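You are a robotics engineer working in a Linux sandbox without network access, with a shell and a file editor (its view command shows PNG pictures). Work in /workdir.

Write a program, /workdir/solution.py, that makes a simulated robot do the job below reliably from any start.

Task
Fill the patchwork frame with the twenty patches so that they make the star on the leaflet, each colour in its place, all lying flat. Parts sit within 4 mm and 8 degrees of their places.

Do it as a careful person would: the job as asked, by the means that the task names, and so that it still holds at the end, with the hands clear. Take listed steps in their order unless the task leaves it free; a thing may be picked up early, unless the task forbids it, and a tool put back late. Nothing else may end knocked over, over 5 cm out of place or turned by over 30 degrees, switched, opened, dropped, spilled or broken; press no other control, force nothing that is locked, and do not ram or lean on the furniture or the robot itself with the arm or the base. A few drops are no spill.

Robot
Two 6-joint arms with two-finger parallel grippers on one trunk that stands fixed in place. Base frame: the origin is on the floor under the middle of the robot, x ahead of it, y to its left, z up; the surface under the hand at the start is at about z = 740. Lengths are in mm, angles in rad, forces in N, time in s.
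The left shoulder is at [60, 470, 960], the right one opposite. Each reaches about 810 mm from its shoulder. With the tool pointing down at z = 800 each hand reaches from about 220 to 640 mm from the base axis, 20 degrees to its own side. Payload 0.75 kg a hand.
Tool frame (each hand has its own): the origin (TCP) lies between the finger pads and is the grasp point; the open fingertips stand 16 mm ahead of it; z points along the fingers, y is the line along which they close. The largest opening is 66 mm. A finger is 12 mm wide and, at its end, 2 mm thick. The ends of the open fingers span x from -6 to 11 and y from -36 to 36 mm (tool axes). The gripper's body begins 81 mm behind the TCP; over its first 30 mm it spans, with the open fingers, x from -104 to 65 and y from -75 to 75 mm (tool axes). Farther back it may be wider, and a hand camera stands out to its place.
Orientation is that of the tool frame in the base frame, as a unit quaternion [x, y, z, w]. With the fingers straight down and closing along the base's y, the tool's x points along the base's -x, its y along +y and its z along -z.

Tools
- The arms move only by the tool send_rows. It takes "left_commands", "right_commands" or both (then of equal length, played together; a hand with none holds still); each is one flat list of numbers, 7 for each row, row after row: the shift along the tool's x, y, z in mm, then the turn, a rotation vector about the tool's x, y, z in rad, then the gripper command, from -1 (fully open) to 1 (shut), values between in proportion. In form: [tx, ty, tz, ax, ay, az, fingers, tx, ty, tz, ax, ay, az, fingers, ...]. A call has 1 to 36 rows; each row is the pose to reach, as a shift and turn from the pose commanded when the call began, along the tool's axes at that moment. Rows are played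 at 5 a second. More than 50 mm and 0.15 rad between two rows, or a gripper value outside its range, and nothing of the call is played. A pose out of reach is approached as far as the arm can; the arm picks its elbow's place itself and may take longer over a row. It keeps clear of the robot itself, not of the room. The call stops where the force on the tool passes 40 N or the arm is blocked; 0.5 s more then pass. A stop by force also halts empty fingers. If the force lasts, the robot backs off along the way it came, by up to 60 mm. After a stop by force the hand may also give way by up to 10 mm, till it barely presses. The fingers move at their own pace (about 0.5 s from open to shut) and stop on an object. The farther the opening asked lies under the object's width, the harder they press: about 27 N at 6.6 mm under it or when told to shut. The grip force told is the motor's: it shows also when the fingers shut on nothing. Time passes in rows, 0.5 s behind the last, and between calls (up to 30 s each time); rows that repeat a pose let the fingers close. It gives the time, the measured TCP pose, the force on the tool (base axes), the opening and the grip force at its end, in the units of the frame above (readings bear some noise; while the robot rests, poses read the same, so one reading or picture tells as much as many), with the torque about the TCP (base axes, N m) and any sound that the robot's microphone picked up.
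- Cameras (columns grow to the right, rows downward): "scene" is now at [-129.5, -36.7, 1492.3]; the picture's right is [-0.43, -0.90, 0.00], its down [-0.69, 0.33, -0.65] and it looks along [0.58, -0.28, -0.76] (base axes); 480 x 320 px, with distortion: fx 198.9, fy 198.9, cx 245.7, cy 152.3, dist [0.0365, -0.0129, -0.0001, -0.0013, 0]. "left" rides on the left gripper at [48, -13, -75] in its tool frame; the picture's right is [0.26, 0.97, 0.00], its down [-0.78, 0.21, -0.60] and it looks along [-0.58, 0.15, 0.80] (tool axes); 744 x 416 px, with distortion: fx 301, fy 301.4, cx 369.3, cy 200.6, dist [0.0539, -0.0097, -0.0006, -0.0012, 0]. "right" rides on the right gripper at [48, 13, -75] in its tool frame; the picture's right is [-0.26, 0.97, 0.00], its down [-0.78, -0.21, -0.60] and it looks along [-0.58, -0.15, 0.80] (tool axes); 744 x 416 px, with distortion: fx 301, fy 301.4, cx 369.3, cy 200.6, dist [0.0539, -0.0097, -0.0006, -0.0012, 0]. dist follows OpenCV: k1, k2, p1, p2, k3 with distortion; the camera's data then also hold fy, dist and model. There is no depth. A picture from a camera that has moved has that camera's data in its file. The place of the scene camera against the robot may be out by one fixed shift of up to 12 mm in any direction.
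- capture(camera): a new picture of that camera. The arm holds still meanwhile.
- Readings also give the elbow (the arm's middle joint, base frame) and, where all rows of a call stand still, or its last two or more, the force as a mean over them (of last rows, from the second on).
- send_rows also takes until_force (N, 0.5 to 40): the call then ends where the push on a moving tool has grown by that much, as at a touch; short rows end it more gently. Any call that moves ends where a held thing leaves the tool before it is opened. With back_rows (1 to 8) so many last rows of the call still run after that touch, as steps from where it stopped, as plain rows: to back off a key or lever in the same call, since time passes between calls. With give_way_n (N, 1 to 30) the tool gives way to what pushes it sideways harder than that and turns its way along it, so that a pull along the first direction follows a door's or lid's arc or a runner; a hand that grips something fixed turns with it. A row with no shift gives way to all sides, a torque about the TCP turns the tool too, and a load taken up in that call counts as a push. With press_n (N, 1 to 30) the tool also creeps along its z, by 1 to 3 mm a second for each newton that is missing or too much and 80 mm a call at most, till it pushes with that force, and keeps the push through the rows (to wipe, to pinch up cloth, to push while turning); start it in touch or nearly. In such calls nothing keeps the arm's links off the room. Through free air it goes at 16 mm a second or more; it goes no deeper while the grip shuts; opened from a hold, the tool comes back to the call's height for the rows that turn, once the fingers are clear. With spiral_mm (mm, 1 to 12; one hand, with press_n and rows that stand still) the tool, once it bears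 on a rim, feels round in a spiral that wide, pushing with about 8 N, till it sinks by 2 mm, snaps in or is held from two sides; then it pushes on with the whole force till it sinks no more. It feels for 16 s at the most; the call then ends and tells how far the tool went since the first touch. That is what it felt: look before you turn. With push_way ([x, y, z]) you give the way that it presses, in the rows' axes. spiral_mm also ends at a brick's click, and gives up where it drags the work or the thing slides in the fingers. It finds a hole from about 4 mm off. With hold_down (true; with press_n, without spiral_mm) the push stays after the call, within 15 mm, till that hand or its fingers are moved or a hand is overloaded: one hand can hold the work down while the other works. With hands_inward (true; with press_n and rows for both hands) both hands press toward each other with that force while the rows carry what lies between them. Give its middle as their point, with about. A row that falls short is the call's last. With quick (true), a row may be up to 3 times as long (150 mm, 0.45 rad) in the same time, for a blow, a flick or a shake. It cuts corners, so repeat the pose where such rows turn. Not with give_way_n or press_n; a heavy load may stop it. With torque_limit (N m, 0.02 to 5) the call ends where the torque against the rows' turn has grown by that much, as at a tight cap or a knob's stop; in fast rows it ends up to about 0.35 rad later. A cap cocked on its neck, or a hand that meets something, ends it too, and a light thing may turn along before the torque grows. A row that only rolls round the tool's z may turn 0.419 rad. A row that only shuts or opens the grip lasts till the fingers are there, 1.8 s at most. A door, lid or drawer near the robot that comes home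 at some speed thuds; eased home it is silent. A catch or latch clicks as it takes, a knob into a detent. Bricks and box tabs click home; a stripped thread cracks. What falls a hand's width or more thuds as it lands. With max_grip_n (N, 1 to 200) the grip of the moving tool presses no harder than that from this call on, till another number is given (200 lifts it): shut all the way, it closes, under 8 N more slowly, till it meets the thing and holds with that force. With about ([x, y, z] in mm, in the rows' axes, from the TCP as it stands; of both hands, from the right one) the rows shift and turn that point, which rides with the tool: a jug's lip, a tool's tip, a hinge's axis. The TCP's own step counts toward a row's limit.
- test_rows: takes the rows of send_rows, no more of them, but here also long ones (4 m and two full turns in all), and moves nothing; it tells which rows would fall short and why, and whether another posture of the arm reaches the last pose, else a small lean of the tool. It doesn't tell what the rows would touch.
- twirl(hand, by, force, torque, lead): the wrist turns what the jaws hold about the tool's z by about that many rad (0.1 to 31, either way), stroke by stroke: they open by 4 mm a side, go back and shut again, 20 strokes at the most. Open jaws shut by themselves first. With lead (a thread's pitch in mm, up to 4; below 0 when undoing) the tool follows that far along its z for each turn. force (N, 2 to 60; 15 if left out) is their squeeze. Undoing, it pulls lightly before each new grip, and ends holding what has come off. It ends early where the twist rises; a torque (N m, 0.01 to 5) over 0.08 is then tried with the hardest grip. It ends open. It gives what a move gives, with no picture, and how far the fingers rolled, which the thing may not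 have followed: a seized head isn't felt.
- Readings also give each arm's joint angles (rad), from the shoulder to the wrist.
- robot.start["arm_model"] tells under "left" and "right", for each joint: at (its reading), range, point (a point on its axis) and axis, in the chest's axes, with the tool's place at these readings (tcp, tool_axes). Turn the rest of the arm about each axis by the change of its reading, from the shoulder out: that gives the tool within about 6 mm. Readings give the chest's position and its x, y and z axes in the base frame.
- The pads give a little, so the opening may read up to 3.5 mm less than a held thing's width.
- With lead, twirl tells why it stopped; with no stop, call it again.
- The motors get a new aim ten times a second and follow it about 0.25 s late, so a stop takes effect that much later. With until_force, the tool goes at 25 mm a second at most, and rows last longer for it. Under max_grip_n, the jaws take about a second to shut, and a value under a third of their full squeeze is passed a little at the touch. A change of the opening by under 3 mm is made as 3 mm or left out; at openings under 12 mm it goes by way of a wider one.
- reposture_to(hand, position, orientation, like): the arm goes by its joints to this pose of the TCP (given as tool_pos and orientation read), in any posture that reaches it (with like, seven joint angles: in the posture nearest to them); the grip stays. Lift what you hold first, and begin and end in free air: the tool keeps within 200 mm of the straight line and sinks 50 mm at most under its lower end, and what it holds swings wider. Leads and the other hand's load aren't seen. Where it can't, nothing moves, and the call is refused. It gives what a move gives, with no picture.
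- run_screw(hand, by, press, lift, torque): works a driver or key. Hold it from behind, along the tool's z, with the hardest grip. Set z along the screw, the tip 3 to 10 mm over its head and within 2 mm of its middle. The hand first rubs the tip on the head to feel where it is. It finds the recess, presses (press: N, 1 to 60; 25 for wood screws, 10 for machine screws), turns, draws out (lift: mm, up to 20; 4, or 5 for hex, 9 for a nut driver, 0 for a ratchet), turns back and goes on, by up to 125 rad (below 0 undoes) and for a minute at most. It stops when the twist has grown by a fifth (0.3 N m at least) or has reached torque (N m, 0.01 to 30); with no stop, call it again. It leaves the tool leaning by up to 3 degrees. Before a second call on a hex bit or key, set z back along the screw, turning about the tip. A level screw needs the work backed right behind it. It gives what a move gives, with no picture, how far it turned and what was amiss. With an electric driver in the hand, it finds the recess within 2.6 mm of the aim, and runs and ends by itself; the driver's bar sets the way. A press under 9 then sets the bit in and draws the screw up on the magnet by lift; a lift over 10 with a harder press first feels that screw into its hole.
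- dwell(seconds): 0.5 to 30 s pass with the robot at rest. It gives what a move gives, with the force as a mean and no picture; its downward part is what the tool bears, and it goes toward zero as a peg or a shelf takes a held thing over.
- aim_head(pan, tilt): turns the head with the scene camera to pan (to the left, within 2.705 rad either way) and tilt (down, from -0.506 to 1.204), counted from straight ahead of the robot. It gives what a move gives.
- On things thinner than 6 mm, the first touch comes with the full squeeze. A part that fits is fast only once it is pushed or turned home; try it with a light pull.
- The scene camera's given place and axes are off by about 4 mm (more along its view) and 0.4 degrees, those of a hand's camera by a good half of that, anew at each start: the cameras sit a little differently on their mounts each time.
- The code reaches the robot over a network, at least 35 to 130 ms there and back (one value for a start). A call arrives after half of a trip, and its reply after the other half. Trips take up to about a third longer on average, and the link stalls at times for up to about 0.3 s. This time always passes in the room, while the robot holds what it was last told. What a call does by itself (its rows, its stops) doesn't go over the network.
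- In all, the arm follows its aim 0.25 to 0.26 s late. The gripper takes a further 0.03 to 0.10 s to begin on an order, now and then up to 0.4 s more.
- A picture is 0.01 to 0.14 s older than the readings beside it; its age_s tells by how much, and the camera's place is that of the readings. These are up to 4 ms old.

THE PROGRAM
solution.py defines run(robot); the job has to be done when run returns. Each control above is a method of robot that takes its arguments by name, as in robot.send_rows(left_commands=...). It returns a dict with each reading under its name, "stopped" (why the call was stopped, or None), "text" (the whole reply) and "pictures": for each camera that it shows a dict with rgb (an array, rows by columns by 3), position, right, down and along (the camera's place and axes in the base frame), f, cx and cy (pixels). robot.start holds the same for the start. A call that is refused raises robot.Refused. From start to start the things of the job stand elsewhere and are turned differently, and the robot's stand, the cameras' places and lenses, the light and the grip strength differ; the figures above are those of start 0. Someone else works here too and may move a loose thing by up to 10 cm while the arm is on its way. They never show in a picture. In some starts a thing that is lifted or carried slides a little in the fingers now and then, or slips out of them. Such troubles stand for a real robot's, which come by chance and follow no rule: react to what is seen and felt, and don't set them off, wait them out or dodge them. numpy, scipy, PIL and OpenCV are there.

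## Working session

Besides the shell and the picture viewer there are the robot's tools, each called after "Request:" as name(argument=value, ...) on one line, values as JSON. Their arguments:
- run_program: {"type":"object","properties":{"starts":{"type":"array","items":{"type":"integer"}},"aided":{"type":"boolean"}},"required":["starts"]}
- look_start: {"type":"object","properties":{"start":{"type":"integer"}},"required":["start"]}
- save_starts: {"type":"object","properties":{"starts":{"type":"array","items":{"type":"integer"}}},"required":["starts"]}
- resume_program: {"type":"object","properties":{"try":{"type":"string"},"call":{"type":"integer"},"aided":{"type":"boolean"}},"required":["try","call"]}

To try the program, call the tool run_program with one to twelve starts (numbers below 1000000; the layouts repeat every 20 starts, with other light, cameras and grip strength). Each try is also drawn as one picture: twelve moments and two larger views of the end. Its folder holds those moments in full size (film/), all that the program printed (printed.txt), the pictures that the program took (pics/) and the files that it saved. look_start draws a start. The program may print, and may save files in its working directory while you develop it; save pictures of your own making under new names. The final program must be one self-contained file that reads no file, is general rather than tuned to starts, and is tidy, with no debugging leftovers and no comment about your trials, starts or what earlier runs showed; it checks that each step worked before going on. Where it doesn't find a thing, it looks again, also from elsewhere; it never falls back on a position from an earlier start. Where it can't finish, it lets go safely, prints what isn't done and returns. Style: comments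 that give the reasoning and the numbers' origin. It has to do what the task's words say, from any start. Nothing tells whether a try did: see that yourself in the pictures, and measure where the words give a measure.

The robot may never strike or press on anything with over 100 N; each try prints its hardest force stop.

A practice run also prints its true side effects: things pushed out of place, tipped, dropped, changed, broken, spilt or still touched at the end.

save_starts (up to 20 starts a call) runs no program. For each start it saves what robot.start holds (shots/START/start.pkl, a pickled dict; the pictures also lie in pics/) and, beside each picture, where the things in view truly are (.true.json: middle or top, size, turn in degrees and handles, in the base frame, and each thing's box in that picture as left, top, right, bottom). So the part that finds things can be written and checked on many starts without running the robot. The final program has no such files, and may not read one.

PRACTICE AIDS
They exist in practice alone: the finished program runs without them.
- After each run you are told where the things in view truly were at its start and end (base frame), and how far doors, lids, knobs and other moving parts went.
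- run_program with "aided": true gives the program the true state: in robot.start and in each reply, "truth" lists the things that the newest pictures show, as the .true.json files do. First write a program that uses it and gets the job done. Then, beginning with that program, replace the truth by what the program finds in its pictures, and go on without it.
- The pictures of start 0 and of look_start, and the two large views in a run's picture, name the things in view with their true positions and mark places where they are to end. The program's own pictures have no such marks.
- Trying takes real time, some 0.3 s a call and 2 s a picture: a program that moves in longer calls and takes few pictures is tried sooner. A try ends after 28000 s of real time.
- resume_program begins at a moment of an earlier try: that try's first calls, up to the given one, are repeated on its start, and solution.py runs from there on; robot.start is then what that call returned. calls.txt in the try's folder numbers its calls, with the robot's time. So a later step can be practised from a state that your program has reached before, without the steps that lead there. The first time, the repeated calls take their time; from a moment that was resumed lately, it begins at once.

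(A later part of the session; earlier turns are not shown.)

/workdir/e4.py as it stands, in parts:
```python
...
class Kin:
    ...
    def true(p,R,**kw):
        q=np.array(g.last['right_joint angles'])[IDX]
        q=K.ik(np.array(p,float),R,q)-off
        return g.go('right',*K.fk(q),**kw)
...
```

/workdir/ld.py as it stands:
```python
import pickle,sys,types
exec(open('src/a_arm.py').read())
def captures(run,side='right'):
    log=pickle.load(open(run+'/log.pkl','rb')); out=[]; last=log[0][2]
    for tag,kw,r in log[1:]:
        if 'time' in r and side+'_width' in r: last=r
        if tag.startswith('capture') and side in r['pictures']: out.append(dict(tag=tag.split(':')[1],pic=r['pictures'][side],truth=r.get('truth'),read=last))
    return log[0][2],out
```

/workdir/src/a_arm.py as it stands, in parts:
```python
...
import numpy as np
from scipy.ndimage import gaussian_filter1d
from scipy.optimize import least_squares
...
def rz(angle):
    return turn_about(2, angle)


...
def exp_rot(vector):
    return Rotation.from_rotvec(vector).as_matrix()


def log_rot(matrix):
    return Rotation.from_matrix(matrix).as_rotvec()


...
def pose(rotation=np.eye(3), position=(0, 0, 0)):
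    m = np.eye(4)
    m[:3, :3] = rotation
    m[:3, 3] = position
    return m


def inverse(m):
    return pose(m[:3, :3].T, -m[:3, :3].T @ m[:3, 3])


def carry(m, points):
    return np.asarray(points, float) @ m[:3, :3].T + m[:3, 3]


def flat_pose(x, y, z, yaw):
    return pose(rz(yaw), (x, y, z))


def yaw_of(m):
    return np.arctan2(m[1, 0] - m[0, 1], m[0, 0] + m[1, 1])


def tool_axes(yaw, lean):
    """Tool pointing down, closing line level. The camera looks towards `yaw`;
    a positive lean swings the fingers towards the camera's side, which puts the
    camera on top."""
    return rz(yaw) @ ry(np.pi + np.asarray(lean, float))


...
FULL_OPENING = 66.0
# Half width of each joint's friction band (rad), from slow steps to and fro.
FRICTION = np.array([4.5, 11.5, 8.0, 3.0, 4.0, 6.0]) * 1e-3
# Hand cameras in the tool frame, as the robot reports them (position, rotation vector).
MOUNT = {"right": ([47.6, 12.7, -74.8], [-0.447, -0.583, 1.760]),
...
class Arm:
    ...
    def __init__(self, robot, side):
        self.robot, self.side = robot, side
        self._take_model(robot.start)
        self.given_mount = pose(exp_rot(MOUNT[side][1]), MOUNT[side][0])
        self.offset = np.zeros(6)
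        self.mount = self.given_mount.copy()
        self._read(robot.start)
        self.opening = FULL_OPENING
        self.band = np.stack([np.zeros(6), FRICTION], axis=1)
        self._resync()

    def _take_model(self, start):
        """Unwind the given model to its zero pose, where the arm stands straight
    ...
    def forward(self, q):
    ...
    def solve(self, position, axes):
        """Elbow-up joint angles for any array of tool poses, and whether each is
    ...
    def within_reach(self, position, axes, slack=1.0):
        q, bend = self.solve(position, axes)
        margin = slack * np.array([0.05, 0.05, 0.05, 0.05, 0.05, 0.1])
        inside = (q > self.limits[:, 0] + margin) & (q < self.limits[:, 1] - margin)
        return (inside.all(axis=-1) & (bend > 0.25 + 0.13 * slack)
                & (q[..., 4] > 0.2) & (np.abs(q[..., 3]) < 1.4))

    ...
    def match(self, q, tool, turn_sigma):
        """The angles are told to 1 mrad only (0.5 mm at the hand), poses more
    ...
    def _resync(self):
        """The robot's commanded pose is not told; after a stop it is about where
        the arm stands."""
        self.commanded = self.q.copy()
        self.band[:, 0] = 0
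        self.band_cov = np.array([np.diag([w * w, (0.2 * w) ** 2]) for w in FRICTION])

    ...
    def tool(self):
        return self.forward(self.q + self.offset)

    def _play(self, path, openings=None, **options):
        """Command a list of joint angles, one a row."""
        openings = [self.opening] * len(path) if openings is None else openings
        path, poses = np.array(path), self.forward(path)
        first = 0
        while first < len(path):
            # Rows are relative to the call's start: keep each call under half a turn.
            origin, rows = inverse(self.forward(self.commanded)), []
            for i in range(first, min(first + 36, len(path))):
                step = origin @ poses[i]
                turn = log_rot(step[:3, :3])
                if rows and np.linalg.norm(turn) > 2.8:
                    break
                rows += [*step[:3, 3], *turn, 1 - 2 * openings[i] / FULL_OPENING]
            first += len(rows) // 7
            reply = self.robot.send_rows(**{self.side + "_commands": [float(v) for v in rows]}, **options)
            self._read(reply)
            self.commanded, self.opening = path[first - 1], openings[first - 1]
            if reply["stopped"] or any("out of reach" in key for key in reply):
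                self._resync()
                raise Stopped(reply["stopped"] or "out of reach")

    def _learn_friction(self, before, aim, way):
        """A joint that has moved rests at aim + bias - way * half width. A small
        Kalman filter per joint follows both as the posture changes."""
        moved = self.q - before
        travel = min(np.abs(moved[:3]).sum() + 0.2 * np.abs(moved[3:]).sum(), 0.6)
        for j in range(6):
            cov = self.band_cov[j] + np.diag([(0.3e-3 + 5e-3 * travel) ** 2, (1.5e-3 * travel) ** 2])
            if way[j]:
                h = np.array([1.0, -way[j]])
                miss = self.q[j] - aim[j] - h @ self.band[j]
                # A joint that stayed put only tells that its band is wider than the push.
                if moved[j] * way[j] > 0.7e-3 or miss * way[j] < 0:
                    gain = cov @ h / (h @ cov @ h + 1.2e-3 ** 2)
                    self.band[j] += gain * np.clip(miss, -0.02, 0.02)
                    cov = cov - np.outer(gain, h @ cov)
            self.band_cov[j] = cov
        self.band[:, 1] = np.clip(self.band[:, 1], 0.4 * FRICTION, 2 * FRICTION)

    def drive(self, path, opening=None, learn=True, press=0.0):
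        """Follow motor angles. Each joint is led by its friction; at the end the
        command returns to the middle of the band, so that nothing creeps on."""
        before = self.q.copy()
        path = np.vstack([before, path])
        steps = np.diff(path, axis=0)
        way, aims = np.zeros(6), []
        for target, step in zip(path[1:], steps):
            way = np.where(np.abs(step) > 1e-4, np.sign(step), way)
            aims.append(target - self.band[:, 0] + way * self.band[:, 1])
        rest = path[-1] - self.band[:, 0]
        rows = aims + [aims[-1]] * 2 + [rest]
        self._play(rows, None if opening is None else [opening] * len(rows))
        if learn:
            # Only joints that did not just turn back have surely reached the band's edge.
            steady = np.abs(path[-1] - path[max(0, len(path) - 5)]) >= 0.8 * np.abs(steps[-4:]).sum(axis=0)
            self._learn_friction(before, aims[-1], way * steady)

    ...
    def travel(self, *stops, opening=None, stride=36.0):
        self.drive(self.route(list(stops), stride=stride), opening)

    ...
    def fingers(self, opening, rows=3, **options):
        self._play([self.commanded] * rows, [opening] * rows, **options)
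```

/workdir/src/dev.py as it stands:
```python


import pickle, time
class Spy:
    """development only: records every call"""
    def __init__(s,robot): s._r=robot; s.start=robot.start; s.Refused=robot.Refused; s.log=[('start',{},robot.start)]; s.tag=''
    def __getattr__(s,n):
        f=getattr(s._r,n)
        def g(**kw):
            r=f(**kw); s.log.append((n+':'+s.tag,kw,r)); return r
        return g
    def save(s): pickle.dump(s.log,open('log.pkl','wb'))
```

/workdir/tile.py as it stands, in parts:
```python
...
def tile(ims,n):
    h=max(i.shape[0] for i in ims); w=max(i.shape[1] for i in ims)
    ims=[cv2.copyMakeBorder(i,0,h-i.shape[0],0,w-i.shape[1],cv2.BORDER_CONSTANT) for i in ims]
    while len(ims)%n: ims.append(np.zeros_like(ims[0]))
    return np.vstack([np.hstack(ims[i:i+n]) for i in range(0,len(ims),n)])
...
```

View /workdir/v/a.png

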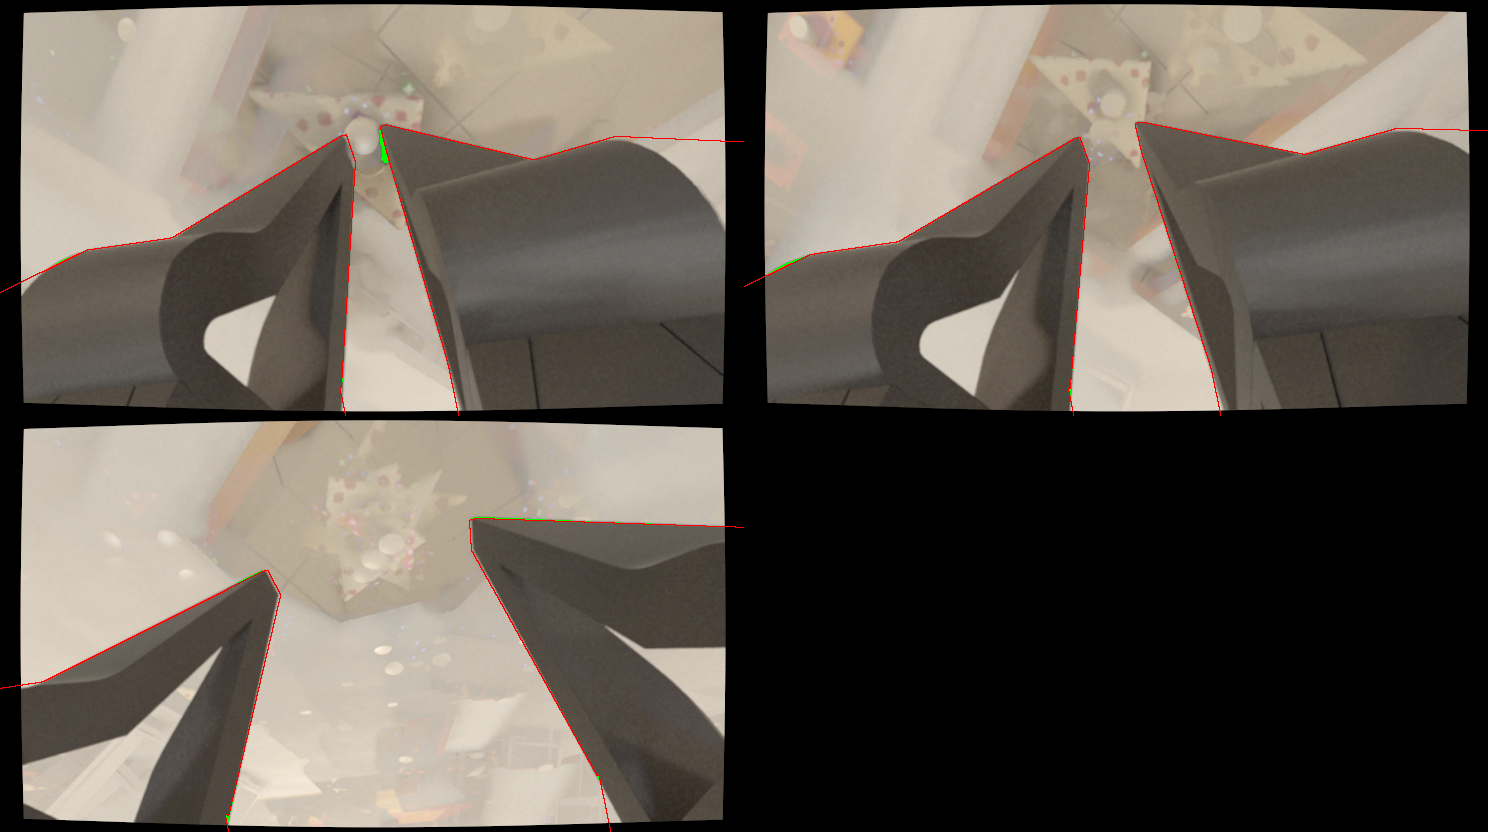

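```bash
cd /workdir
python3 - <<'E'
s=open('src/a_arm.py').read()
s=s.replace('''FRICTION = np.array([4.5, 11.5, 8.0, 3.0, 4.0, 6.0]) * 1e-3
''','''FRICTION = np.array([4.5, 11.5, 8.0, 2.5, 3.0, 4.5]) * 1e-3
# Scatter of where a joint comes to rest (rad); 3 mrad in the wrist is 0.6 mm at the tip.
SCATTER = np.array([1.3, 2.0, 1.8, 2.7, 3.5, 3.0]) * 1e-3
# Under the arm's weight the shoulder and the elbow rest this far below their aim (rad).
SAG = np.array([0, 16.0, 9.0, 0, 0, 0]) * 1e-3
''')
s=s.replace('''        self._resync()

    def _take_model''','''        self._resync()

    def _take_model''')
s=s.replace('''        self.commanded = self.q.copy()
        self.band[:, 0] = 0
''','''        self.commanded = self.q - SAG
        self.band[:, 0] = SAG
''')
s=s.replace("(q[..., 4] > 0.2)","(q[..., 4] > 0.4)")
s=s.replace("h @ cov @ h + 1.2e-3 ** 2","h @ cov @ h + SCATTER[j] ** 2")
s=s.replace('''    def _play(self, path, openings=None, **options):
        """Command a list of joint angles, one a row."""
        openings = [self.opening] * len(path) if openings is None else openings
        path, poses = np.array(path), self.forward(path)
        first = 0
''','''    def _play(self, aims, opening=None, **options):
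        """Command a list of joint angles, one a row; steps too long for a row are split."""
        self.opening = self.opening if opening is None else opening
        path = [self.commanded]
        for aim in aims:
            step = inverse(self.forward(path[-1])) @ self.forward(aim)
            parts = max(np.linalg.norm(step[:3, 3]) / 46, np.linalg.norm(log_rot(step[:3, :3])) / 0.14)
            path += list(np.linspace(path[-1], aim, int(parts) + 2)[1:])
        poses, first = self.forward(path), 1
''')
s=s.replace("1 - 2 * openings[i] / FULL_OPENING","1 - 2 * self.opening / FULL_OPENING")
s=s.replace("self.commanded, self.opening = path[first - 1], openings[first - 1]","self.commanded = path[first - 1]")
s=s.replace('''        rows = aims + [aims[-1]] * 2 + [rest]
        self._play(rows, None if opening is None else [opening] * len(rows))
''','''        self._play(aims + [aims[-1]] * 2 + [rest], opening)
''')
s=s.replace("self._play([self.commanded] * rows, [opening] * rows, **options)","self._play([self.commanded] * rows, opening, **options)")
s=s.replace("def drive(self, path, opening=None, learn=True, press=0.0):","def drive(self, path, opening=None, learn=True):")
open('src/a_arm.py','w').write(s)
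E
cat > src/b_vision.py <<'E'
# ----------------------------------------------------------------------------
# Pictures and edge fitting
# ----------------------------------------------------------------------------

TABLE_Z = 740.0
# The finger on the tool's +y side, fully shut, as two convex pieces (mm, tool frame),
# triangulated from the hand cameras' pictures at several openings.
FINGER = (np.array([(7.5, 0, 16.3), (-2.5, 0, 16.3), (7.5, 2, 16.3), (-2.5, 2, 16.3),
                    (20.5, 28.5, -45), (-23, 6, -45), (19, 5.5, -45)]),
          np.array([(15, 6, -33), (25, 28, -44), (27, 44, -60), (0, 6, -30), (-42, 6, -60), (0, 60, -60)]))


def finger_pieces(opening):
    return [(piece + [0, opening / 2, 0]) * [1, side, 1] for piece in FINGER for side in (-1, 1)]


def disc(radius):
    return cv2.getStructuringElement(cv2.MORPH_ELLIPSE, (2 * int(radius) + 1,) * 2)


def grow(mask, radius):
    return cv2.dilate(mask.astype(np.uint8), disc(radius)) > 0


def ramp(value, zero, one):
    return np.clip((value - zero) / (one - zero), 0, 1)


def sample(image, pixels):
    """Bilinear lookup at an array of (column, row); zero outside the image."""
    flat = np.asarray(pixels, np.float32).reshape(len(pixels), -1, 2)
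    values = cv2.remap(image.astype(np.float32, copy=False), flat, None, cv2.INTER_LINEAR)
    return values.reshape(np.shape(pixels)[:-1] + image.shape[2:])


def fill_hull(image, pixels, value):
    hull = cv2.convexHull(np.round(np.clip(pixels, -5e3, 5e3) * 16).astype(np.int32))
    cv2.fillConvexPoly(image, hull, value, shift=4)


class Picture:
    """An undistorted picture. `place` is the camera's pose in the base frame and
    `clear` marks the pixels that show the room and not the fingers."""

    def __init__(self, told):
        self.focal = np.array([told["f"], told.get("fy", told["f"])])
        self.centre = np.array([told["cx"], told["cy"]])
        k = np.array([[self.focal[0], 0, self.centre[0]], [0, self.focal[1], self.centre[1]], [0, 0, 1]])
        self.shape = told["rgb"].shape[:2]
        source, _ = cv2.initUndistortRectifyMap(k, np.array(told.get("dist", [0] * 5), float), None, k,
                                                self.shape[::-1], cv2.CV_32FC2)
        self.rgb = cv2.remap(told["rgb"].astype(np.float32), source, None, cv2.INTER_LINEAR,
                             borderMode=cv2.BORDER_REPLICATE)
        self.clear = ((source > 1) & (source < np.array(self.shape[::-1]) - 2)).all(axis=-1)
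        axes = Rotation.from_matrix(np.transpose([told["right"], told["down"], told["along"]]))
        self.place = pose(axes.as_matrix(), told["position"])

    def pixels(self, points, place=None):
        seen = carry(inverse(self.place if place is None else place), points)
        return seen[..., :2] / np.maximum(seen[..., 2:], 1) * self.focal + self.centre

    def on_plane(self, pixels, z):
        flat = (np.asarray(pixels, float) - self.centre) / self.focal
        rays = np.concatenate([flat, np.ones_like(flat[..., :1])], axis=-1) @ self.place[:3, :3].T
        return self.place[:3, 3] + rays * (z - self.place[2, 3]) / np.minimum(rays[..., 2:], -1e-3)

    def hide_fingers(self, mount, opening, margin):
        fingers = np.zeros(self.shape, np.uint8)
        for piece in finger_pieces(opening):
            fill_hull(fingers, self.pixels(piece, mount), 1)
        self.clear &= ~grow(fingers, margin)

    def table_white(self, middle, radius):
        """The table is the brightest large surface around the work, and nearly neutral."""
        rows, columns = np.mgrid[:self.shape[0]:3, :self.shape[1]:3]
        ground = self.on_plane(np.stack([columns, rows], axis=-1), TABLE_Z)
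        near = (np.linalg.norm(ground[..., :2] - middle, axis=-1) < radius) & self.clear[::3, ::3]
        colours = self.rgb[::3, ::3][near if near.sum() > 100 else self.clear[::3, ::3]]
        level = colours.min(axis=1)
        return np.median(colours[level > 0.85 * np.percentile(level, 95)], axis=0)

    def balance(self, white):
        """Colours relative to the table's white. Shade leaves the two log ratios
        nearly as they are; the constant keeps grain in the dark from passing for colour."""
        self.colour = self.rgb / white.astype(np.float32)
        smooth = cv2.GaussianBlur(self.colour, (0, 0), 0.8)
        self.light = smooth.mean(axis=-1)
        logs = np.log(smooth + 0.04)
        self.redness = logs[..., 0] - logs[..., 1]
        self.blueness = logs[..., 2] - logs[..., 1]

    def wood(self):
        warmth = self.redness - self.blueness
        share = self.redness / np.maximum(warmth, 0.1)
        return (ramp(warmth, 0.35, 0.55) * ramp(warmth, 1.35, 1.15)
                * ramp(share, 0.15, 0.25) * ramp(share, 0.75, 0.6))


def ground_grid(x_range, y_range, step, z):
    x, y = np.meshgrid(np.arange(*x_range, step), np.arange(*y_range, step), indexing="ij")
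    return np.stack([x, y, np.full(x.shape, float(z))], axis=-1)


def moved_by(place, change):
    """A pose shifted and turned (six numbers) in its own axes."""
    return place @ pose(exp_rot(change[3:]), change[:3])


def difference(place, other):
    step = inverse(place) @ other
    return np.r_[step[:3, 3], log_rot(step[:3, :3])]


class Edges:
    """Points on the model's edges (in the thing's own frame), with the direction of
    the edge and the direction that points out of the thing."""

    def __init__(self, segments, spacing):
        rows = []
        for a, b, outward, kind in segments:
            length = np.linalg.norm(b - a)
            count = max(int(length / spacing), 1)
            rows += [(a + (b - a) * (i + 0.5) / count, (b - a) / length, outward, kind) for i in range(count)]
        self.points, self.along, self.outward, self.kind = (np.array(column) for column in zip(*rows))

    def profiles(self, picture, place, reach):
        """Where each point falls in the picture, its outward normal there, the offsets
        along that normal, and pixels to sample: per point, offset and step along the edge."""
        at = picture.pixels(carry(place, self.points))
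        along = picture.pixels(carry(place, self.points + self.along)) - at
        along /= np.linalg.norm(along, axis=1, keepdims=True) + 1e-9
        normal = along[:, ::-1] * [-1, 1]
        outward = picture.pixels(carry(place, self.points + self.outward)) - at
        normal *= np.sign((outward * normal).sum(axis=1, keepdims=True))
        offsets = np.arange(-reach - 6, reach + 6.1, 0.5)
        strips = (at[:, None, None] + offsets[:, None, None] * normal[:, None, None]
                  + np.arange(-2, 3)[:, None] * along[:, None, None])
        return at, normal, offsets, strips


def shifted(profiles, steps):
    return np.roll(profiles, -steps, axis=1)


def step_response(colours, likeness):
    """High where the colour changes sharply and the thing's own colour lies on the inner
    side only. The colour change alone sets the exact position: it isn't biased by blur."""
    slope = np.linalg.norm(gaussian_filter1d(colours, 2, axis=1, order=1), axis=-1)
    slope /= colours.mean(axis=(1, 2))[:, None] + 0.1
    inner = np.mean([shifted(likeness, -k) for k in range(4, 10)], axis=0)
    outer = np.mean([shifted(likeness, k) for k in range(4, 12)], axis=0)
    return slope / (slope + 0.05) * ramp(inner - outer, 0.1, 0.45), slope


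def strongest(response, sharp, offsets, reach):
    """Offset and strength of each profile's best peak, with a mild liking for near ones."""
    peak = (sharp >= shifted(sharp, 1)) & (sharp > shifted(sharp, -1)) & (np.abs(offsets) <= reach)
    score = np.where(peak, response, 0)
    best, i = (score * (1 - 0.4 * (offsets / reach) ** 2)).argmax(axis=1).clip(1, len(offsets) - 2), np.arange(len(score))
    a, b, c = sharp[i, best - 1], sharp[i, best], sharp[i, best + 1]
    return offsets[best] + 0.25 * (a - c) / np.minimum(a - 2 * b + c, -1e-9), score[i, best]


class Fit:
    """A pose found in one picture, its covariance, the number of edge points that
    agree with it and their share of those that should be visible."""

    def __init__(self, place, covariance, hits, share):
        self.place, self.covariance, self.hits, self.share = place, covariance, hits, share


def fit_edges(picture, prior, sigma, measure, reaches, start=None):
    """Move a pose until the model's edges lie on the picture's, with a shrinking search
    range. `measure(place, reach)` gives model points, their pixels, normals, weights
    and the number of points that were looked at."""
    place, covariance, hits, looked = prior if start is None else start, np.diag(sigma ** 2), 0, 0
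    for reach in reaches:
        points, found, normal, weight, looked = measure(place, reach)
        if len(points) < 6:
            return Fit(place, np.diag(sigma ** 2), 0, 0.0)
        for scale in np.array([0.6, 0.4, 0.3, 0.2, 0.2, 0.2]) * reach:
            at = picture.pixels(carry(place, points))
            miss = ((found - at) * normal).sum(axis=1)
            slopes = np.stack([((picture.pixels(carry(moved_by(place, 1e-4 * e), points)) - at) * normal).sum(axis=1)
                               for e in np.eye(6)], axis=1) / 1e-4
            # Neighbouring points share their errors, so each counts as one of 1 px at best.
            w = weight / (1 + (miss / scale) ** 2) ** 2 / max(1, scale) ** 2
            covariance = np.linalg.inv(slopes.T @ (slopes * w[:, None]) + np.diag(sigma ** -2))
            place = moved_by(place, covariance @ (slopes.T @ (w * miss) - difference(prior, place) / sigma ** 2))
        hits = int((np.abs(miss) < 1.2).sum())
    return Fit(place, covariance, hits, hits / max(looked, 1))


# ----------------------------------------------------------------------------
# The frame
# ----------------------------------------------------------------------------

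# Measured in the hand cameras' pictures (mm). The frame's origin is the middle of its floor.
FLOOR_Z = 748.0
CELL = 40.0
INNER, OUTER, RIM = 80.35, 95.0, 7.3
RIM_EDGE, GRID_LINE = 0, 1


def frame_edges(eye):
    """The rim's outline as seen from `eye` (frame coordinates), and the floor's grid."""
    segments = []
    for quarter in range(4):
        turn = rz(quarter * np.pi / 2)
        out = (turn.T @ eye)[0]
        lines = [(OUTER, RIM if out < OUTER else TABLE_Z - FLOOR_Z, OUTER - 2, 1, RIM_EDGE),
                 (INNER, 0 if out < INNER else RIM, INNER - 2, -1, RIM_EDGE)]
        segments += [(turn @ [x, -half, z], turn @ [x, half, z], turn @ [side, 0, 0], kind)
                     for x, z, half, side, kind in lines]
        if quarter < 2:
            segments += [(turn @ [x, y + 3, 0], turn @ [x, y + CELL - 3, 0], turn[:, 0], GRID_LINE)
                         for x in (-CELL, 0, CELL) for y in np.arange(-2, 2) * CELL]
    return Edges(segments, 3.0)


def rim_pieces():
    return [np.array(list(itertools.product((INNER, OUTER), (-OUTER, OUTER), (0, RIM)))) @ rz(quarter * np.pi / 2).T
            for quarter in range(4)]


def search_frame(picture, middle, radius):
    """Slide a square ring over the wood-coloured parts of the picture, seen from above.
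    Gives the best pose and how well the visible part of the ring is filled (0 to 1)."""
    step, half = 3.0, 111.0
    grid = ground_grid(middle[0] + np.array([-1, 1]) * (radius + half),
                       middle[1] + np.array([-1, 1]) * (radius + half), step, FLOOR_Z + RIM / 2)
    pixels = picture.pixels(grid)
    clear = sample(picture.clear, pixels)
    wood = sample(picture.wood(), pixels) * clear
    local = ground_grid((-half, half + 1), (-half, half + 1), step, 0)
    best = (-np.inf, None, 0.0)
    for yaw in np.radians(np.arange(-45, 45, 3.0)):
        out = np.abs(local @ rz(yaw)).max(axis=-1)
        ring = ((out > INNER) & (out < OUTER)).astype(np.float32)
        beside = ((out < INNER - 10) | ((out > OUTER + 8) & (out < half))).astype(np.float32)
        on, visible = (cv2.matchTemplate(image, ring / ring.sum(), cv2.TM_CCORR) for image in (wood, clear))
        off = cv2.matchTemplate(wood, beside / beside.sum(), cv2.TM_CCORR)
        score = on - 0.25 * visible - 2 * off
        i, j = np.unravel_index(score.argmax(), score.shape)
        if score[i, j] > best[0]:
            x, y, _ = grid[i, j] + half
            best = (score[i, j], flat_pose(x, y, FLOOR_Z, yaw), (on[i, j] - 2 * off[i, j]) / max(visible[i, j], 0.3))
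    return best[1:]


def fit_frame(picture, prior, sigma, reaches, hidden=None, start=None):
    clear = picture.clear if hidden is None else picture.clear & ~hidden
    layers = np.dstack([picture.colour, picture.wood()])

    def measure(place, reach):
        edges = frame_edges(carry(inverse(place), picture.place[:3, 3]))
        at, normal, offsets, strips = edges.profiles(picture, place, reach)
        profiles = sample(layers, strips).mean(axis=2)
        usable = sample(clear, strips[:, :, 2]) > 0.99
        usable &= shifted(usable, 6) & shifted(usable, -6)
        response, sharp = step_response(profiles[..., :3], profiles[..., 3])
        # The grid is thin dark lines; they all look alike, so they join in only at the end.
        dip = gaussian_filter1d(np.log(profiles[..., :3].mean(axis=-1) + 0.03), 2, axis=1, order=2)
        line = (edges.kind == GRID_LINE)[:, None]
        response = np.where(line, np.maximum(dip, 0) / (np.abs(dip) + 0.01) * (profiles[..., 3] < 0.5), response)
        offset, strength = strongest(response * usable, np.where(line, dip, sharp), offsets, reach)
        looked = usable[:, len(offsets) // 2] & (~line[:, 0] | (reach < 9))
        good = looked & (strength > 0.25)
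        return (edges.points[good], (at + offset[:, None] * normal)[good], normal[good],
                np.where(line[good, 0], 1.0, 0.5), looked.sum())

    return fit_edges(picture, prior, sigma, measure, reaches, start)
E
cat > t1.py <<'E'
import pickle,json,time
exec(open('src/a_arm.py').read()); exec(open('src/b_vision.py').read())
np.set_printoptions(precision=2,suppress=True,linewidth=200)
for k in range(20):
    st=pickle.load(open(f'shots/{k}/start.pkl','rb')); p=Picture(st['pictures']['scene']); w=p.table_white(np.array([450,-130]),400); p.balance(w)
    tr=[t for t in json.load(open(__import__('glob').glob(f'shots/{k}/pics/*scene.true.json')[0]))['things'] if 'frame' in t['name']] if 0 else None
    t=time.time(); F,s=search_frame(p,(450,-100),350)
    print(k,w,F[:2,3],np.degrees(yaw_of(F)).round(),round(s,2),round(time.time()-t,2))
E
python3 t1.py; ls shots/0 shots/0/pics; head -c 600 shots/0/pics/*scene.true.json
```

```text
0 [198.01 180.09 161.38] [ 538. -150.] 0.0 0.4 0.1
1 [187.   186.01 176.94] [343. -78.] 3.0 0.47 0.09
2 [167.96 158.18 140.96] [ 406. -156.] 0.0 0.61 0.09
3 [167.62 153.99 133.88] [517. -30.] 15.0 0.59 0.1
4 [143.97 138.96 135.12] [ 487. -135.] 3.0 0.59 0.09
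5 [179.71 176.94 164.91] [421. -48.] 0.0 0.56 0.09
6 [177.45 168.17 161.91] [ 490. -132.] 0.0 0.35 0.1
7 [186.12 180.48 166.8 ] [ 526. -255.] 6.0 0.48 0.1
8 [158.   151.84 142.  ] [361. -84.] -3.0 0.63 0.09
9 [163.38 161.73 155.  ] [436. -39.] 6.0 0.41 0.1
10 [157.05 152.45 147.96] [ 358. -204.] 0.0 0.31 0.09
11 [202.   195.45 185.  ] [ 526. -129.] -15.0 0.52 0.09
12 [161.46 165.   165.76] [454. -90.] 0.0 0.44 0.09
13 [186.45 174.63 164.38] [439. -30.] 0.0 0.41 0.09
14 [174.41 160.52 148.25] [ 436. -201.] 6.0 0.31 0.09
15 [196.66 186.29 181.  ] [ 400. -198.] 6.0 0.44 0.1
16 [162.81 151.28 140.22] [ 427. -126.] 0.0 0.55 0.1
17 [197.53 192.62 187.06] [514. -78.] -3.0 0.46 0.1
18 [151.25 144.56 133.  ] [ 394. -186.] -3.0 0.53 0.09
19 [184.02 174.23 161.91] [424. -87.] -6.0 0.33 0.09
shots/0:
pics
start.pkl

shots/0/pics:
000_left.json
000_left.png
000_left.true.json
000_right.json
000_right.png
000_right.true.json
000_scene.json
000_scene.png
000_scene.true.json
{"time_s": 0.0, "things": [{"name": "patchwork frame", "centre": [533.0, -149.0, 748.0], "size": [190.0, 190.0, 16.0], "yaw": -88.0, "tilt": 0, "foot_top_z": [740.0, 756.0], "box": [185, 131, 235, 171]}, {"name": "square patch", "centre": [543.0, -309.0, 755.0], "size": [39.0, 39.0, 21.0], "yaw": 143.0, "tilt": 0, "foot_top_z": [744.0, 765.0], "box": [233, 134, 242, 141]}, {"name": "large triangle patch", "centre": [608.0, -453.0, 755.0], "size": [74.0, 39.0, 21.0], "yaw": -91.0, "tilt": 0, "foot_top_z": [744.0, 765.0], "box": [249, 118, 261, 125]}, {"name": "small triangle patch", "centre": [
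```

```bash
cd /workdir && cat > src/d_hand.py <<'E'
# ----------------------------------------------------------------------------
# An arm with its camera
# ----------------------------------------------------------------------------

# Corners of the gripper's bracket, camera housing and finger rail (mm, tool frame).
HAND_OUTLINE = np.array([(x, side * y, z) for side in (-1, 1) for x, y, z in (
    (-104, 25, -92), (-110, 25, -112), (65, 35, -65), (65, 35, -110), (20, 75, -65), (-20, 75, -65),
    (8, 5, 16), (0, 45, -200))], float)
LEAFLET_LEAN = 0.2     # the leaflet stands leaning back; mm per mm of height, on the safe side


class Fence:
    """For each strip of the table, the x at which standing things begin."""

    STRIP = 10.0

    def __init__(self, picture, frame):
        """The leaflet, the basket and the like show as colourful areas larger than any
        patch. Seen on the table's plane they begin at their foot."""
        grid = ground_grid((200, 1000), (-1000, 1000), self.STRIP / 2, TABLE_Z)
        tint = np.hypot(picture.redness, picture.blueness)
        colourful = sample((tint > 0.3) & (picture.light > 0.2) & picture.clear, picture.pixels(grid)) > 0.5
        colourful &= np.abs(carry(inverse(frame), grid)[..., :2]).max(axis=-1) > OUTER + 20
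        colourful = cv2.morphologyEx(colourful.astype(np.uint8), cv2.MORPH_CLOSE, disc(1))
        _, labels, stats, _ = cv2.connectedComponentsWithStats(colourful)
        standing = (labels > 0) & (stats[labels, cv2.CC_STAT_AREA] * (self.STRIP / 2) ** 2 > 6000)
        standing &= grid[..., 0] > frame[0, 3]
        foot = np.where(standing, grid[..., 0], 900).min(axis=0)[::2]
        # The leaflet's white border is 25 mm wide.
        self.x = minimum_filter1d(foot, 11) - 25

    def room(self, points):
        """How far points lie in front of the fence."""
        strip = np.clip((points[..., 1] + 1000) / self.STRIP, 0, len(self.x) - 1).astype(int)
        return self.x[strip] + LEAFLET_LEAN * (points[..., 2] - TABLE_Z) - points[..., 0]


class Hand(Arm):
    def __init__(self, robot, side):
        super().__init__(robot, side)
        self.white = None
        self.calibrated = False
        self.lens = Picture(robot.start["pictures"][side])
        self.lens.hide_fingers(self.mount, FULL_OPENING, 8)

    def look(self):
        picture = Picture(self.robot.capture(camera=self.side)["pictures"][self.side])
        # The picture's own camera place is the reading at the moment it was taken.
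        self.q = self.match(self.q, picture.place @ inverse(self.given_mount), 1e-3)
        picture.place = self.tool @ self.mount
        picture.hide_fingers(self.mount, self.width, 3 if self.calibrated else 14)
        if self.white is None:
            self.white = picture.table_white(self.tool[:2, 3], 300)
        picture.balance(self.white)
        return picture

    def park(self):
        """Folded up in front of its own shoulder, out of the other arm's way."""
        here = self.tool
        raised = pose(here[:3, :3], [*here[:2, 3], max(here[2, 3], 850)])
        self.travel(raised, pose(tool_axes(0, 0), [self.shoulder[0] + 260, self.shoulder[1], 950]))

    def is_free(self, position, axes, fence, margin=10):
        outline = position[..., None, :] + np.einsum("...ij,kj->...ki", axes, HAND_OUTLINE)
        return self.within_reach(position, axes) & (fence.room(outline).min(axis=-1) > margin)

    def viewpoints(self, fence, heights):
        """A spread of safe tool poses above the table to choose views from."""
        stands = np.array(list(itertools.product(
            np.arange(250, 660, 45), np.arange(-640, 420, 45), heights,
            np.radians(np.arange(-150, 151, 30)), (-0.3, 0, 0.3))))
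        position, axes = stands[:, :3], tool_axes(stands[:, 3], stands[:, 4])
        free = self.is_free(position, axes, fence, margin=30) & self.within_reach(position, axes, slack=2)
        poses = np.tile(np.eye(4), (free.sum(), 1, 1))
        poses[:, :3, :3], poses[:, :3, 3] = axes[free], position[free]
        return poses[::len(poses) // 2500 + 1]

    def sees(self, poses, points, farthest, border=0):
        """For each tool pose and point: would the point show, at least `border` pixels
        from the fingers and the picture's edge, and no more than 50 degrees aslant?"""
        cameras = poses @ self.mount
        rays = (points[None] - cameras[:, None, :3, 3]).astype(np.float32)
        seen = rays @ cameras[:, :3, :3].astype(np.float32)
        pixels = seen[..., :2] / np.maximum(seen[..., 2:], 1) * self.lens.focal + self.lens.centre
        room = cv2.distanceTransform(self.lens.clear.astype(np.uint8), cv2.DIST_L2, 3)
        distance = np.linalg.norm(rays, axis=-1)
        return (sample(room, pixels) > border) & (distance < farthest) & (-rays[..., 2] > 0.64 * distance)

    def in_order(self, poses):
        """Nearest first, by the joints' travel."""
        left = dict(enumerate(self.solve(poses[:, :3, 3], poses[:, :3, :3])[0]))
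        q, order = self.q, []
        while left:
            order.append(min(left, key=lambda i: np.abs((left[i] - q) * [3, 3, 3, 1, 1, 1]).max()))
            q = left.pop(order[-1])
        return poses[order]

    def calibration_views(self, frame, fence, count):
        """Poses that show the frame well and differ as much as possible in every joint."""
        poses = self.viewpoints(fence, (800, 840, 880))
        marks = carry(frame, ground_grid((-90, 91), (-90, 91), 22.5, 0).reshape(-1, 3))
        shown = self.sees(poses, marks, 330).mean(axis=1)
        poses = poses[shown >= min(0.6, np.sort(shown)[-8 * count])]
        q = self.solve(poses[:, :3, 3], poses[:, :3, :3])[0] * [2, 2, 2, 2, 1.5, 0.7]
        picks = [np.linalg.norm(q - q.mean(axis=0), axis=1).argmin()]
        while len(picks) < count:
            picks.append(np.linalg.norm(q[:, None] - q[picks], axis=-1).min(axis=1).argmax())
        return self.in_order(poses[picks])


def calibrate(views, frame):
    """Find each arm's joint offsets, its camera's mounting and the frame's place from views
    (hand, motor angles, frame in the camera's frame, covariance). Gives the frame's pose and
    the number of views that disagree with the result."""
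    hands = list(dict.fromkeys(view[0] for view in views))
    # The task's figures: tool off by 2 to 6 degrees, cameras by about 2.5 mm and 0.25 degrees.
    sigma = np.r_[np.tile([0.03] * 3 + [0.05] * 3 + [2.5] * 3 + [0.005] * 3, len(hands)), 50, 50, 0.3]
    # What constant offsets leave unexplained: 0.3 mm and 1.5 mrad.
    unexplained = np.diag(np.array([0.3] * 3 + [1.5e-3] * 3) ** 2)
    whiten = [np.linalg.inv(np.linalg.cholesky(view[3] + unexplained)) for view in views]

    def unpack(x):
        x = x * sigma
        for hand, own in zip(hands, x[:-3].reshape(-1, 12)):
            hand.offset, hand.mount = own[:6], moved_by(hand.given_mount, own[6:])
        return frame @ flat_pose(x[-3], x[-2], 0, x[-1])

    def misses(x):
        place = unpack(x)
        return np.array([w @ difference(hand.forward(q + hand.offset) @ hand.mount @ seen, place)
                         for (hand, q, seen, _), w in zip(views, whiten)])

    x = np.zeros(len(sigma))
    for loss in ("soft_l1", "cauchy"):
        x = least_squares(lambda x: np.r_[misses(x).ravel(), x], x, loss=loss, f_scale=2).x
    return unpack(x), np.linalg.norm(misses(x), axis=1)


E
sed -i 's/from scipy.ndimage import gaussian_filter1d/from scipy.ndimage import gaussian_filter1d, minimum_filter1d/' src/a_arm.py
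cat > e7.py <<'E'
def run(robot):
    robot=Spy(robot)
    np.set_printoptions(precision=2,suppress=True,linewidth=200)
    out={}
    try: go(robot,out)
    finally: robot.save(); pickle.dump(out,open('out.pkl','wb'))
def go(robot,out):
    H=[Hand(robot,s) for s in ('right','left')]
    for h in H: h.park()
    p=Picture(robot.capture(camera='scene')['pictures']['scene']); p.balance(p.table_white(np.array([450,-130]),400))
    frame,s=search_frame(p,(450,-100),350); fence=Fence(p,frame); print(frame[:2,3],s,fence.x[30:140:5])
    views=[]; robot.tag='cal'
    for h in H:
        for t in h.calibration_views(frame,fence,9):
            h.travel(t); robot.dwell(seconds=.5); p=h.look()
            f,s=search_frame(p,frame[:2,3],130); f=f@flat_pose(0,0,0,np.pi/2*np.round((yaw_of(frame)-yaw_of(f))/(np.pi/2)))
            fit=fit_frame(p,f,np.array([20,20,20,.08,.08,.08]),(24,14,8,4,3))
            print(h.side,h.q,round(s,2),fit.hits,round(fit.share,2),np.sqrt(np.diag(fit.covariance))*[1,1,1,1e3,1e3,1e3])
            if fit.share>.5 and fit.hits>80: views.append((h,h.q.copy(),inverse(p.place)@fit.place,fit.covariance))
        h.park()
    frame,res=calibrate(views,frame); print(frame[:2,3],np.degrees(yaw_of(frame)),res)
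    for h in H: h.calibrated=True; print(h.side,h.offset*1e3,difference(h.given_mount,h.mount)*[1,1,1,1e3,1e3,1e3]); out[h.side]=(h.offset,h.mount,h.white)
    out['frame']=frame; out['fence']=fence.x
    robot.tag='survey'
    cells=ground_grid((240,730),(frame[1,3]-400,frame[1,3]+401),25,750).reshape(-1,3)
    cells=cells[(fence.room(cells)>0)&(np.abs(carry(inverse(frame),cells)[:,:2]).max(1)>OUTER)]
    for h in H[::-1]:
        mine=cells[(cells[:,1]>frame[1,3])==(h.side=='left')]
        P=h.viewpoints(fence,(860,900)); S=h.sees(P,mine,310,35); todo=S.any(0); picks=[]
        print(len(P),len(mine),todo.sum())
        while todo.sum()>0 and len(picks)<12:
            picks.append((S&todo).sum(1).argmax()); todo&=~S[picks[-1]]; print(todo.sum(),end=' ')
        for t in h.in_order(P[picks]): h.travel(t); h.look()
        h.park()
E
cat src/a_arm.py src/b_vision.py src/d_hand.py src/dev.py e7.py > solution.py
```

```text
(no output)
```

Request:
run_program(starts=[0,14], aided=true)

```text
start 0: the program ran to its end; ended at 208 s after 106 calls; force stops 0; side effects: none; picture: runs/010_start0/film.png
truly, at the start (base frame, mm): patchwork frame middle [533.0, -149.0, 748.0], turned -88.0 degrees; square patch middle [543.0, -309.0, 755.0], turned 143.0 degrees; large triangle patch middle [608.0, -453.0, 755.0], turned -91.0 degrees; small triangle patch middle [396.0, -397.0, 755.0], turned -83.0 degrees; small triangle patch middle [403.0, 201.0, 755.0], turned -178.0 degrees; square patch middle [395.0, -306.0, 755.0], turned 175.0 degrees; square patch middle [552.0, 194.0, 755.0], turned 86.0 degrees; large triangle patch middle [612.0, -317.0, 755.0], turned 83.0 degrees; small triangle patch middle [398.0, 129.0, 755.0], turned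 87.0 degrees; small triangle patch middle [470.0, -469.0, 755.0], turned -3.0 degrees; square patch middle [469.0, 46.0, 755.0], turned 170.0 degrees; square patch middle [479.0, 198.0, 755.0], turned -91.0 degrees; large triangle patch middle [610.0, 56.0, 755.0], turned -97.0 degrees; small triangle patch middle [466.0, -321.0, 755.0], turned -174.0 degrees; small triangle patch middle [544.0, -469.0, 755.0], turned 5.0 degrees; square patch middle [396.0, -459.0, 755.0], turned 141.0 degrees
truly, at the end (base frame, mm): patchwork frame middle [610.0, -129.0, 748.0], turned -85.0 degrees; square patch middle [543.0, -309.0, 755.0], turned 143.0 degrees; large triangle patch middle [608.0, -453.0, 755.0], turned -91.0 degrees; small triangle patch middle [396.0, -397.0, 755.0], turned -83.0 degrees; small triangle patch middle [403.0, 201.0, 755.0], turned -178.0 degrees; square patch middle [395.0, -306.0, 755.0], turned 175.0 degrees; square patch middle [552.0, 194.0, 755.0], turned 86.0 degrees; large triangle patch middle [612.0, -317.0, 755.0], turned 83.0 degrees; small triangle patch middle [398.0, 129.0, 755.0], turned 87.0 degrees; small triangle patch middle [470.0, -469.0, 755.0], turned -3.0 degrees; square patch middle [469.0, 46.0, 755.0], turned 170.0 degrees; square patch middle [479.0, 198.0, 755.0], turned -91.0 degrees; large triangle patch middle [610.0, 56.0, 755.0], turned -97.0 degrees; small triangle patch middle [466.0, -321.0, 755.0], turned -174.0 degrees; small triangle patch middle [544.0, -469.0, 755.0], turned 5.0 degrees; square patch middle [396.0, -459.0, 755.0], turned 141.0 degrees
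[ 538. -150.] 0.33642882 [655. 660. 840. 875. 875. 875. 875. 875. 875. 875. 875. 875. 875. 875. 875. 875. 875. 875. 875. 875. 875. 875.]
right [ 0.44  0.39  1.71  0.23  0.82 -0.74] 0.86 430 0.79 [0.25 0.28 0.4  2.45 2.52 1.48]
right [ 0.7   0.35  1.76 -0.34  0.96 -1.73] 0.88 383 0.9 [0.15 0.15 0.34 2.4  2.77 1.04]
right [ 0.66  0.69  1.13 -0.    1.32 -0.38] 0.94 464 0.9 [0.11 0.07 0.23 2.36 2.9  1.05]
right [0.45 0.89 0.8  0.25 1.62 0.97] 0.82 425 0.96 [0.07 0.07 0.19 3.1  3.9  0.95]
right [0.7  0.86 0.84 0.11 1.16 2.76] 0.76 354 0.79 [0.1  0.15 0.24 3.37 5.14 1.5 ]
right [ 0.88  0.55  1.42 -0.28  1.    1.01] 0.91 461 0.76 [0.26 0.11 0.27 2.42 1.91 1.57]
right [0.49 0.62 1.43 0.21 0.85 2.46] 0.75 373 0.93 [0.06 0.06 0.18 2.85 3.73 0.88]
right [ 0.66  1.01  0.83 -0.29  1.21 -1.86] 0.92 356 1.0 [0.05 0.05 0.1  1.93 1.46 0.72]
right [ 0.38  0.8   0.96  0.23  1.56 -2.27] 0.96 302 0.92 [0.07 0.25 0.31 2.61 3.15 1.54]
left [-0.89  0.6   1.36 -0.31  1.12  1.34] 0.96 187 0.86 [1.12 1.92 1.14 4.72 9.53 3.11]
left [-1.16  0.48  1.55  0.32  1.17  1.33] 0.0 0 0.0 [20. 20. 20. 80. 80. 80.]
left [-0.83  0.87  1.1   0.12  0.89  2.76] 0.06 0 0.0 [20. 20. 20. 80. 80. 80.]
left [-0.71  0.83  0.93 -0.28  1.5   1.95] 0.76 142 0.88 [ 0.31  2.77  3.37  9.12 35.02  1.91]
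left [-1.08  0.98  0.74  0.3   1.44  1.5 ] 0.7 104 0.9 [ 1.42  3.04  5.77 25.9  44.27 15.22]
left [-0.81  0.73  1.06 -0.    1.36  0.24] 0.74 641 0.89 [0.47 0.66 0.51 2.11 2.33 2.59]
left [-0.83  0.67  1.19 -0.3   1.21 -1.77] 0.42 31 0.48 [ 4.9   0.86  5.26 36.4  65.72 14.11]
left [-0.73  1.02  0.81 -0.11  1.03 -2.78] 0.04 9 0.9 [ 6.17  7.89 18.08 77.69 75.09 45.64]
left [-1.22  0.76  1.04  0.3   1.41 -1.81] 0.14 2 0.1 [20.   11.66 17.02 78.79 78.53 76.45]
[ 552.11 -178.05] -1.2645294416733401 [  1.06   1.2    1.51   2.45   1.91   2.18   1.37 261.47 259.63   2.84   7.81  10.11   1.26]
right [-66.34   3.07  -3.01  14.45   2.09  18.5 ] [-1.6  -0.77 -4.99 -0.66  0.62  1.06]
left [-57.96 -18.36  19.21 -84.64  -1.87  30.42] [ 0.01  0.3  -0.84 -1.31 -1.15 -0.5 ]
2140 296 277
203 138 98 71 46 28 19 10 5 3 1 0 2429 308 308
233 168 112 77 50 31 18 6 1 0

start 14: the program ran to its end; ended at 213 s after 111 calls; force stops 0; side effects: none; picture: runs/010_start14/film.png
truly, at the start (base frame, mm): patchwork frame middle [446.0, -196.0, 748.0], turned -84.0 degrees; square patch middle [503.0, -369.0, 755.0], turned -177.0 degrees; large triangle patch middle [586.0, -540.0, 755.0], turned 40.0 degrees; small triangle patch middle [359.0, -450.0, 755.0], turned -82.0 degrees; small triangle patch middle [342.0, 139.0, 755.0], turned -174.0 degrees; square patch middle [355.0, -372.0, 755.0], turned 180.0 degrees; square patch middle [492.0, 141.0, 755.0], turned 90.0 degrees; large triangle patch middle [576.0, -409.0, 755.0], turned -121.0 degrees; small triangle patch middle [342.0, 67.0, 755.0], turned 91.0 degrees; small triangle patch middle [434.0, -521.0, 755.0], turned -2.0 degrees; square patch middle [418.0, -11.0, 755.0], turned 174.0 degrees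; square patch middle [418.0, 141.0, 755.0], turned -87.0 degrees; large triangle patch middle [630.0, 111.0, 751.0], turned -96.0 degrees; small triangle patch middle [427.0, -373.0, 755.0], turned -173.0 degrees; small triangle patch middle [508.0, -519.0, 755.0], turned 7.0 degrees; square patch middle [339.0, -508.0, 755.0], turned -72.0 degrees
truly, at the end (base frame, mm): patchwork frame middle [446.0, -196.0, 748.0], turned -84.0 degrees; square patch middle [503.0, -369.0, 755.0], turned -177.0 degrees; large triangle patch middle [586.0, -540.0, 755.0], turned 40.0 degrees; small triangle patch middle [359.0, -450.0, 755.0], turned -82.0 degrees; small triangle patch middle [342.0, 139.0, 755.0], turned -174.0 degrees; square patch middle [355.0, -372.0, 755.0], turned 180.0 degrees; square patch middle [492.0, 141.0, 755.0], turned 90.0 degrees; large triangle patch middle [576.0, -409.0, 755.0], turned -121.0 degrees; small triangle patch middle [342.0, 67.0, 755.0], turned 91.0 degrees; small triangle patch middle [434.0, -521.0, 755.0], turned -2.0 degrees; square patch middle [418.0, -11.0, 755.0], turned 174.0 degrees; square patch middle [418.0, 141.0, 755.0], turned -87.0 degrees; large triangle patch middle [630.0, 111.0, 751.0], turned -96.0 degrees; small triangle patch middle [427.0, -373.0, 755.0], turned -173.0 degrees; small triangle patch middle [508.0, -519.0, 755.0], turned 7.0 degrees; square patch middle [339.0, -508.0, 755.0], turned -72.0 degrees
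[ 436. -201.] 0.32198542 [765. 770. 875. 875. 875. 875. 875. 875. 875. 875. 875. 875. 875. 875. 875. 875. 875. 875. 875. 875. 875. 640.]
right [ 0.47  0.05  2.15 -0.    0.94 -0.57] 0.87 589 0.93 [0.29 0.26 0.37 2.17 2.06 1.59]
right [ 0.82  0.08  2.15 -0.33  0.73  1.04] 0.97 449 0.88 [0.19 0.07 0.18 2.58 2.   1.44]
right [0.35 0.4  1.83 0.3  0.71 2.23] 0.84 328 0.86 [0.08 0.08 0.24 2.56 3.24 0.9 ]
right [ 0.64  0.48  1.52 -0.    1.16  0.65] 0.98 435 1.0 [0.08 0.07 0.19 3.12 2.41 1.23]
right [0.68 0.76 1.03 0.28 1.46 1.15] 0.85 426 0.84 [0.09 0.14 0.25 2.71 3.84 1.34]
right [ 0.96  0.64  1.24 -0.27  1.39  2.07] 0.94 466 0.79 [0.11 0.22 0.26 2.05 2.37 1.48]
right [0.59 0.91 0.75 0.14 1.22 2.65] 0.86 561 0.92 [0.19 0.13 0.28 2.37 1.92 1.28]
right [ 0.77  0.63  1.28 -0.31  1.18 -1.73] 0.94 397 0.97 [0.07 0.07 0.19 2.71 3.49 0.91]
right [ 0.24  0.53  1.43  0.21  1.4  -2.44] 0.89 451 0.81 [0.12 0.25 0.26 2.22 2.02 1.45]
left [-0.78  0.66  1.25  0.09  0.96  2.84] 0.81 174 0.75 [0.58 0.88 0.87 4.41 5.64 4.85]
left [-1.11  0.67  1.21  0.31  1.31  1.42] 0.85 191 0.83 [0.27 0.67 0.69 3.5  5.33 2.69]
left [-1.1   0.55  1.43 -0.3   1.03  1.13] 0.94 230 0.71 [0.48 0.97 0.66 3.01 3.56 2.15]
left [-1.04  0.81  0.89 -0.    1.44  0.52] 0.86 401 0.84 [0.17 0.63 0.51 2.89 3.19 2.05]
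left [-1.1   0.62  1.3   0.19  0.98 -0.67] 0.91 203 0.74 [ 0.69  0.96  1.43  6.77 11.19  5.17]
left [-1.    0.73  1.09 -0.31  1.33 -1.45] 0.21 44 0.61 [ 1.18  1.44  1.51 39.74 25.73 10.36]
left [-1.17  0.89  0.78  0.28  1.35 -1.22] 0.86 192 0.77 [0.37 0.45 0.5  2.95 3.9  2.39]
left [-1.14  0.86  0.85 -0.13  1.16 -2.67] 0.73 109 0.8 [ 0.36  0.13  2.78 40.81 13.66  3.38]
left [-0.97  0.98  0.71  0.    1.45  2.69] 0.31 52 0.62 [ 0.9   1.05  3.92 25.07 54.54 12.47]
[ 447.38 -197.69] 6.030916613618175 [ 2.05  1.    1.01  1.44  1.57  0.98  1.12  1.19  1.99  5.72  1.46  0.69  1.27 15.51  2.56 10.1 ]
right [-1.99  0.08  1.82  7.01 -9.5   5.59] [ 0.   -0.85 -0.96 -3.3   1.01  0.82]
left [ 14.09  -4.3    1.23 -39.09   1.75  33.33] [ 3.53 -1.84 -1.49 -3.89 -0.15 -0.31]
2041 296 264
189 132 96 60 44 31 21 12 7 4 1 0 2454 306 306
233 170 121 80 48 30 21 13 8 3 0
```

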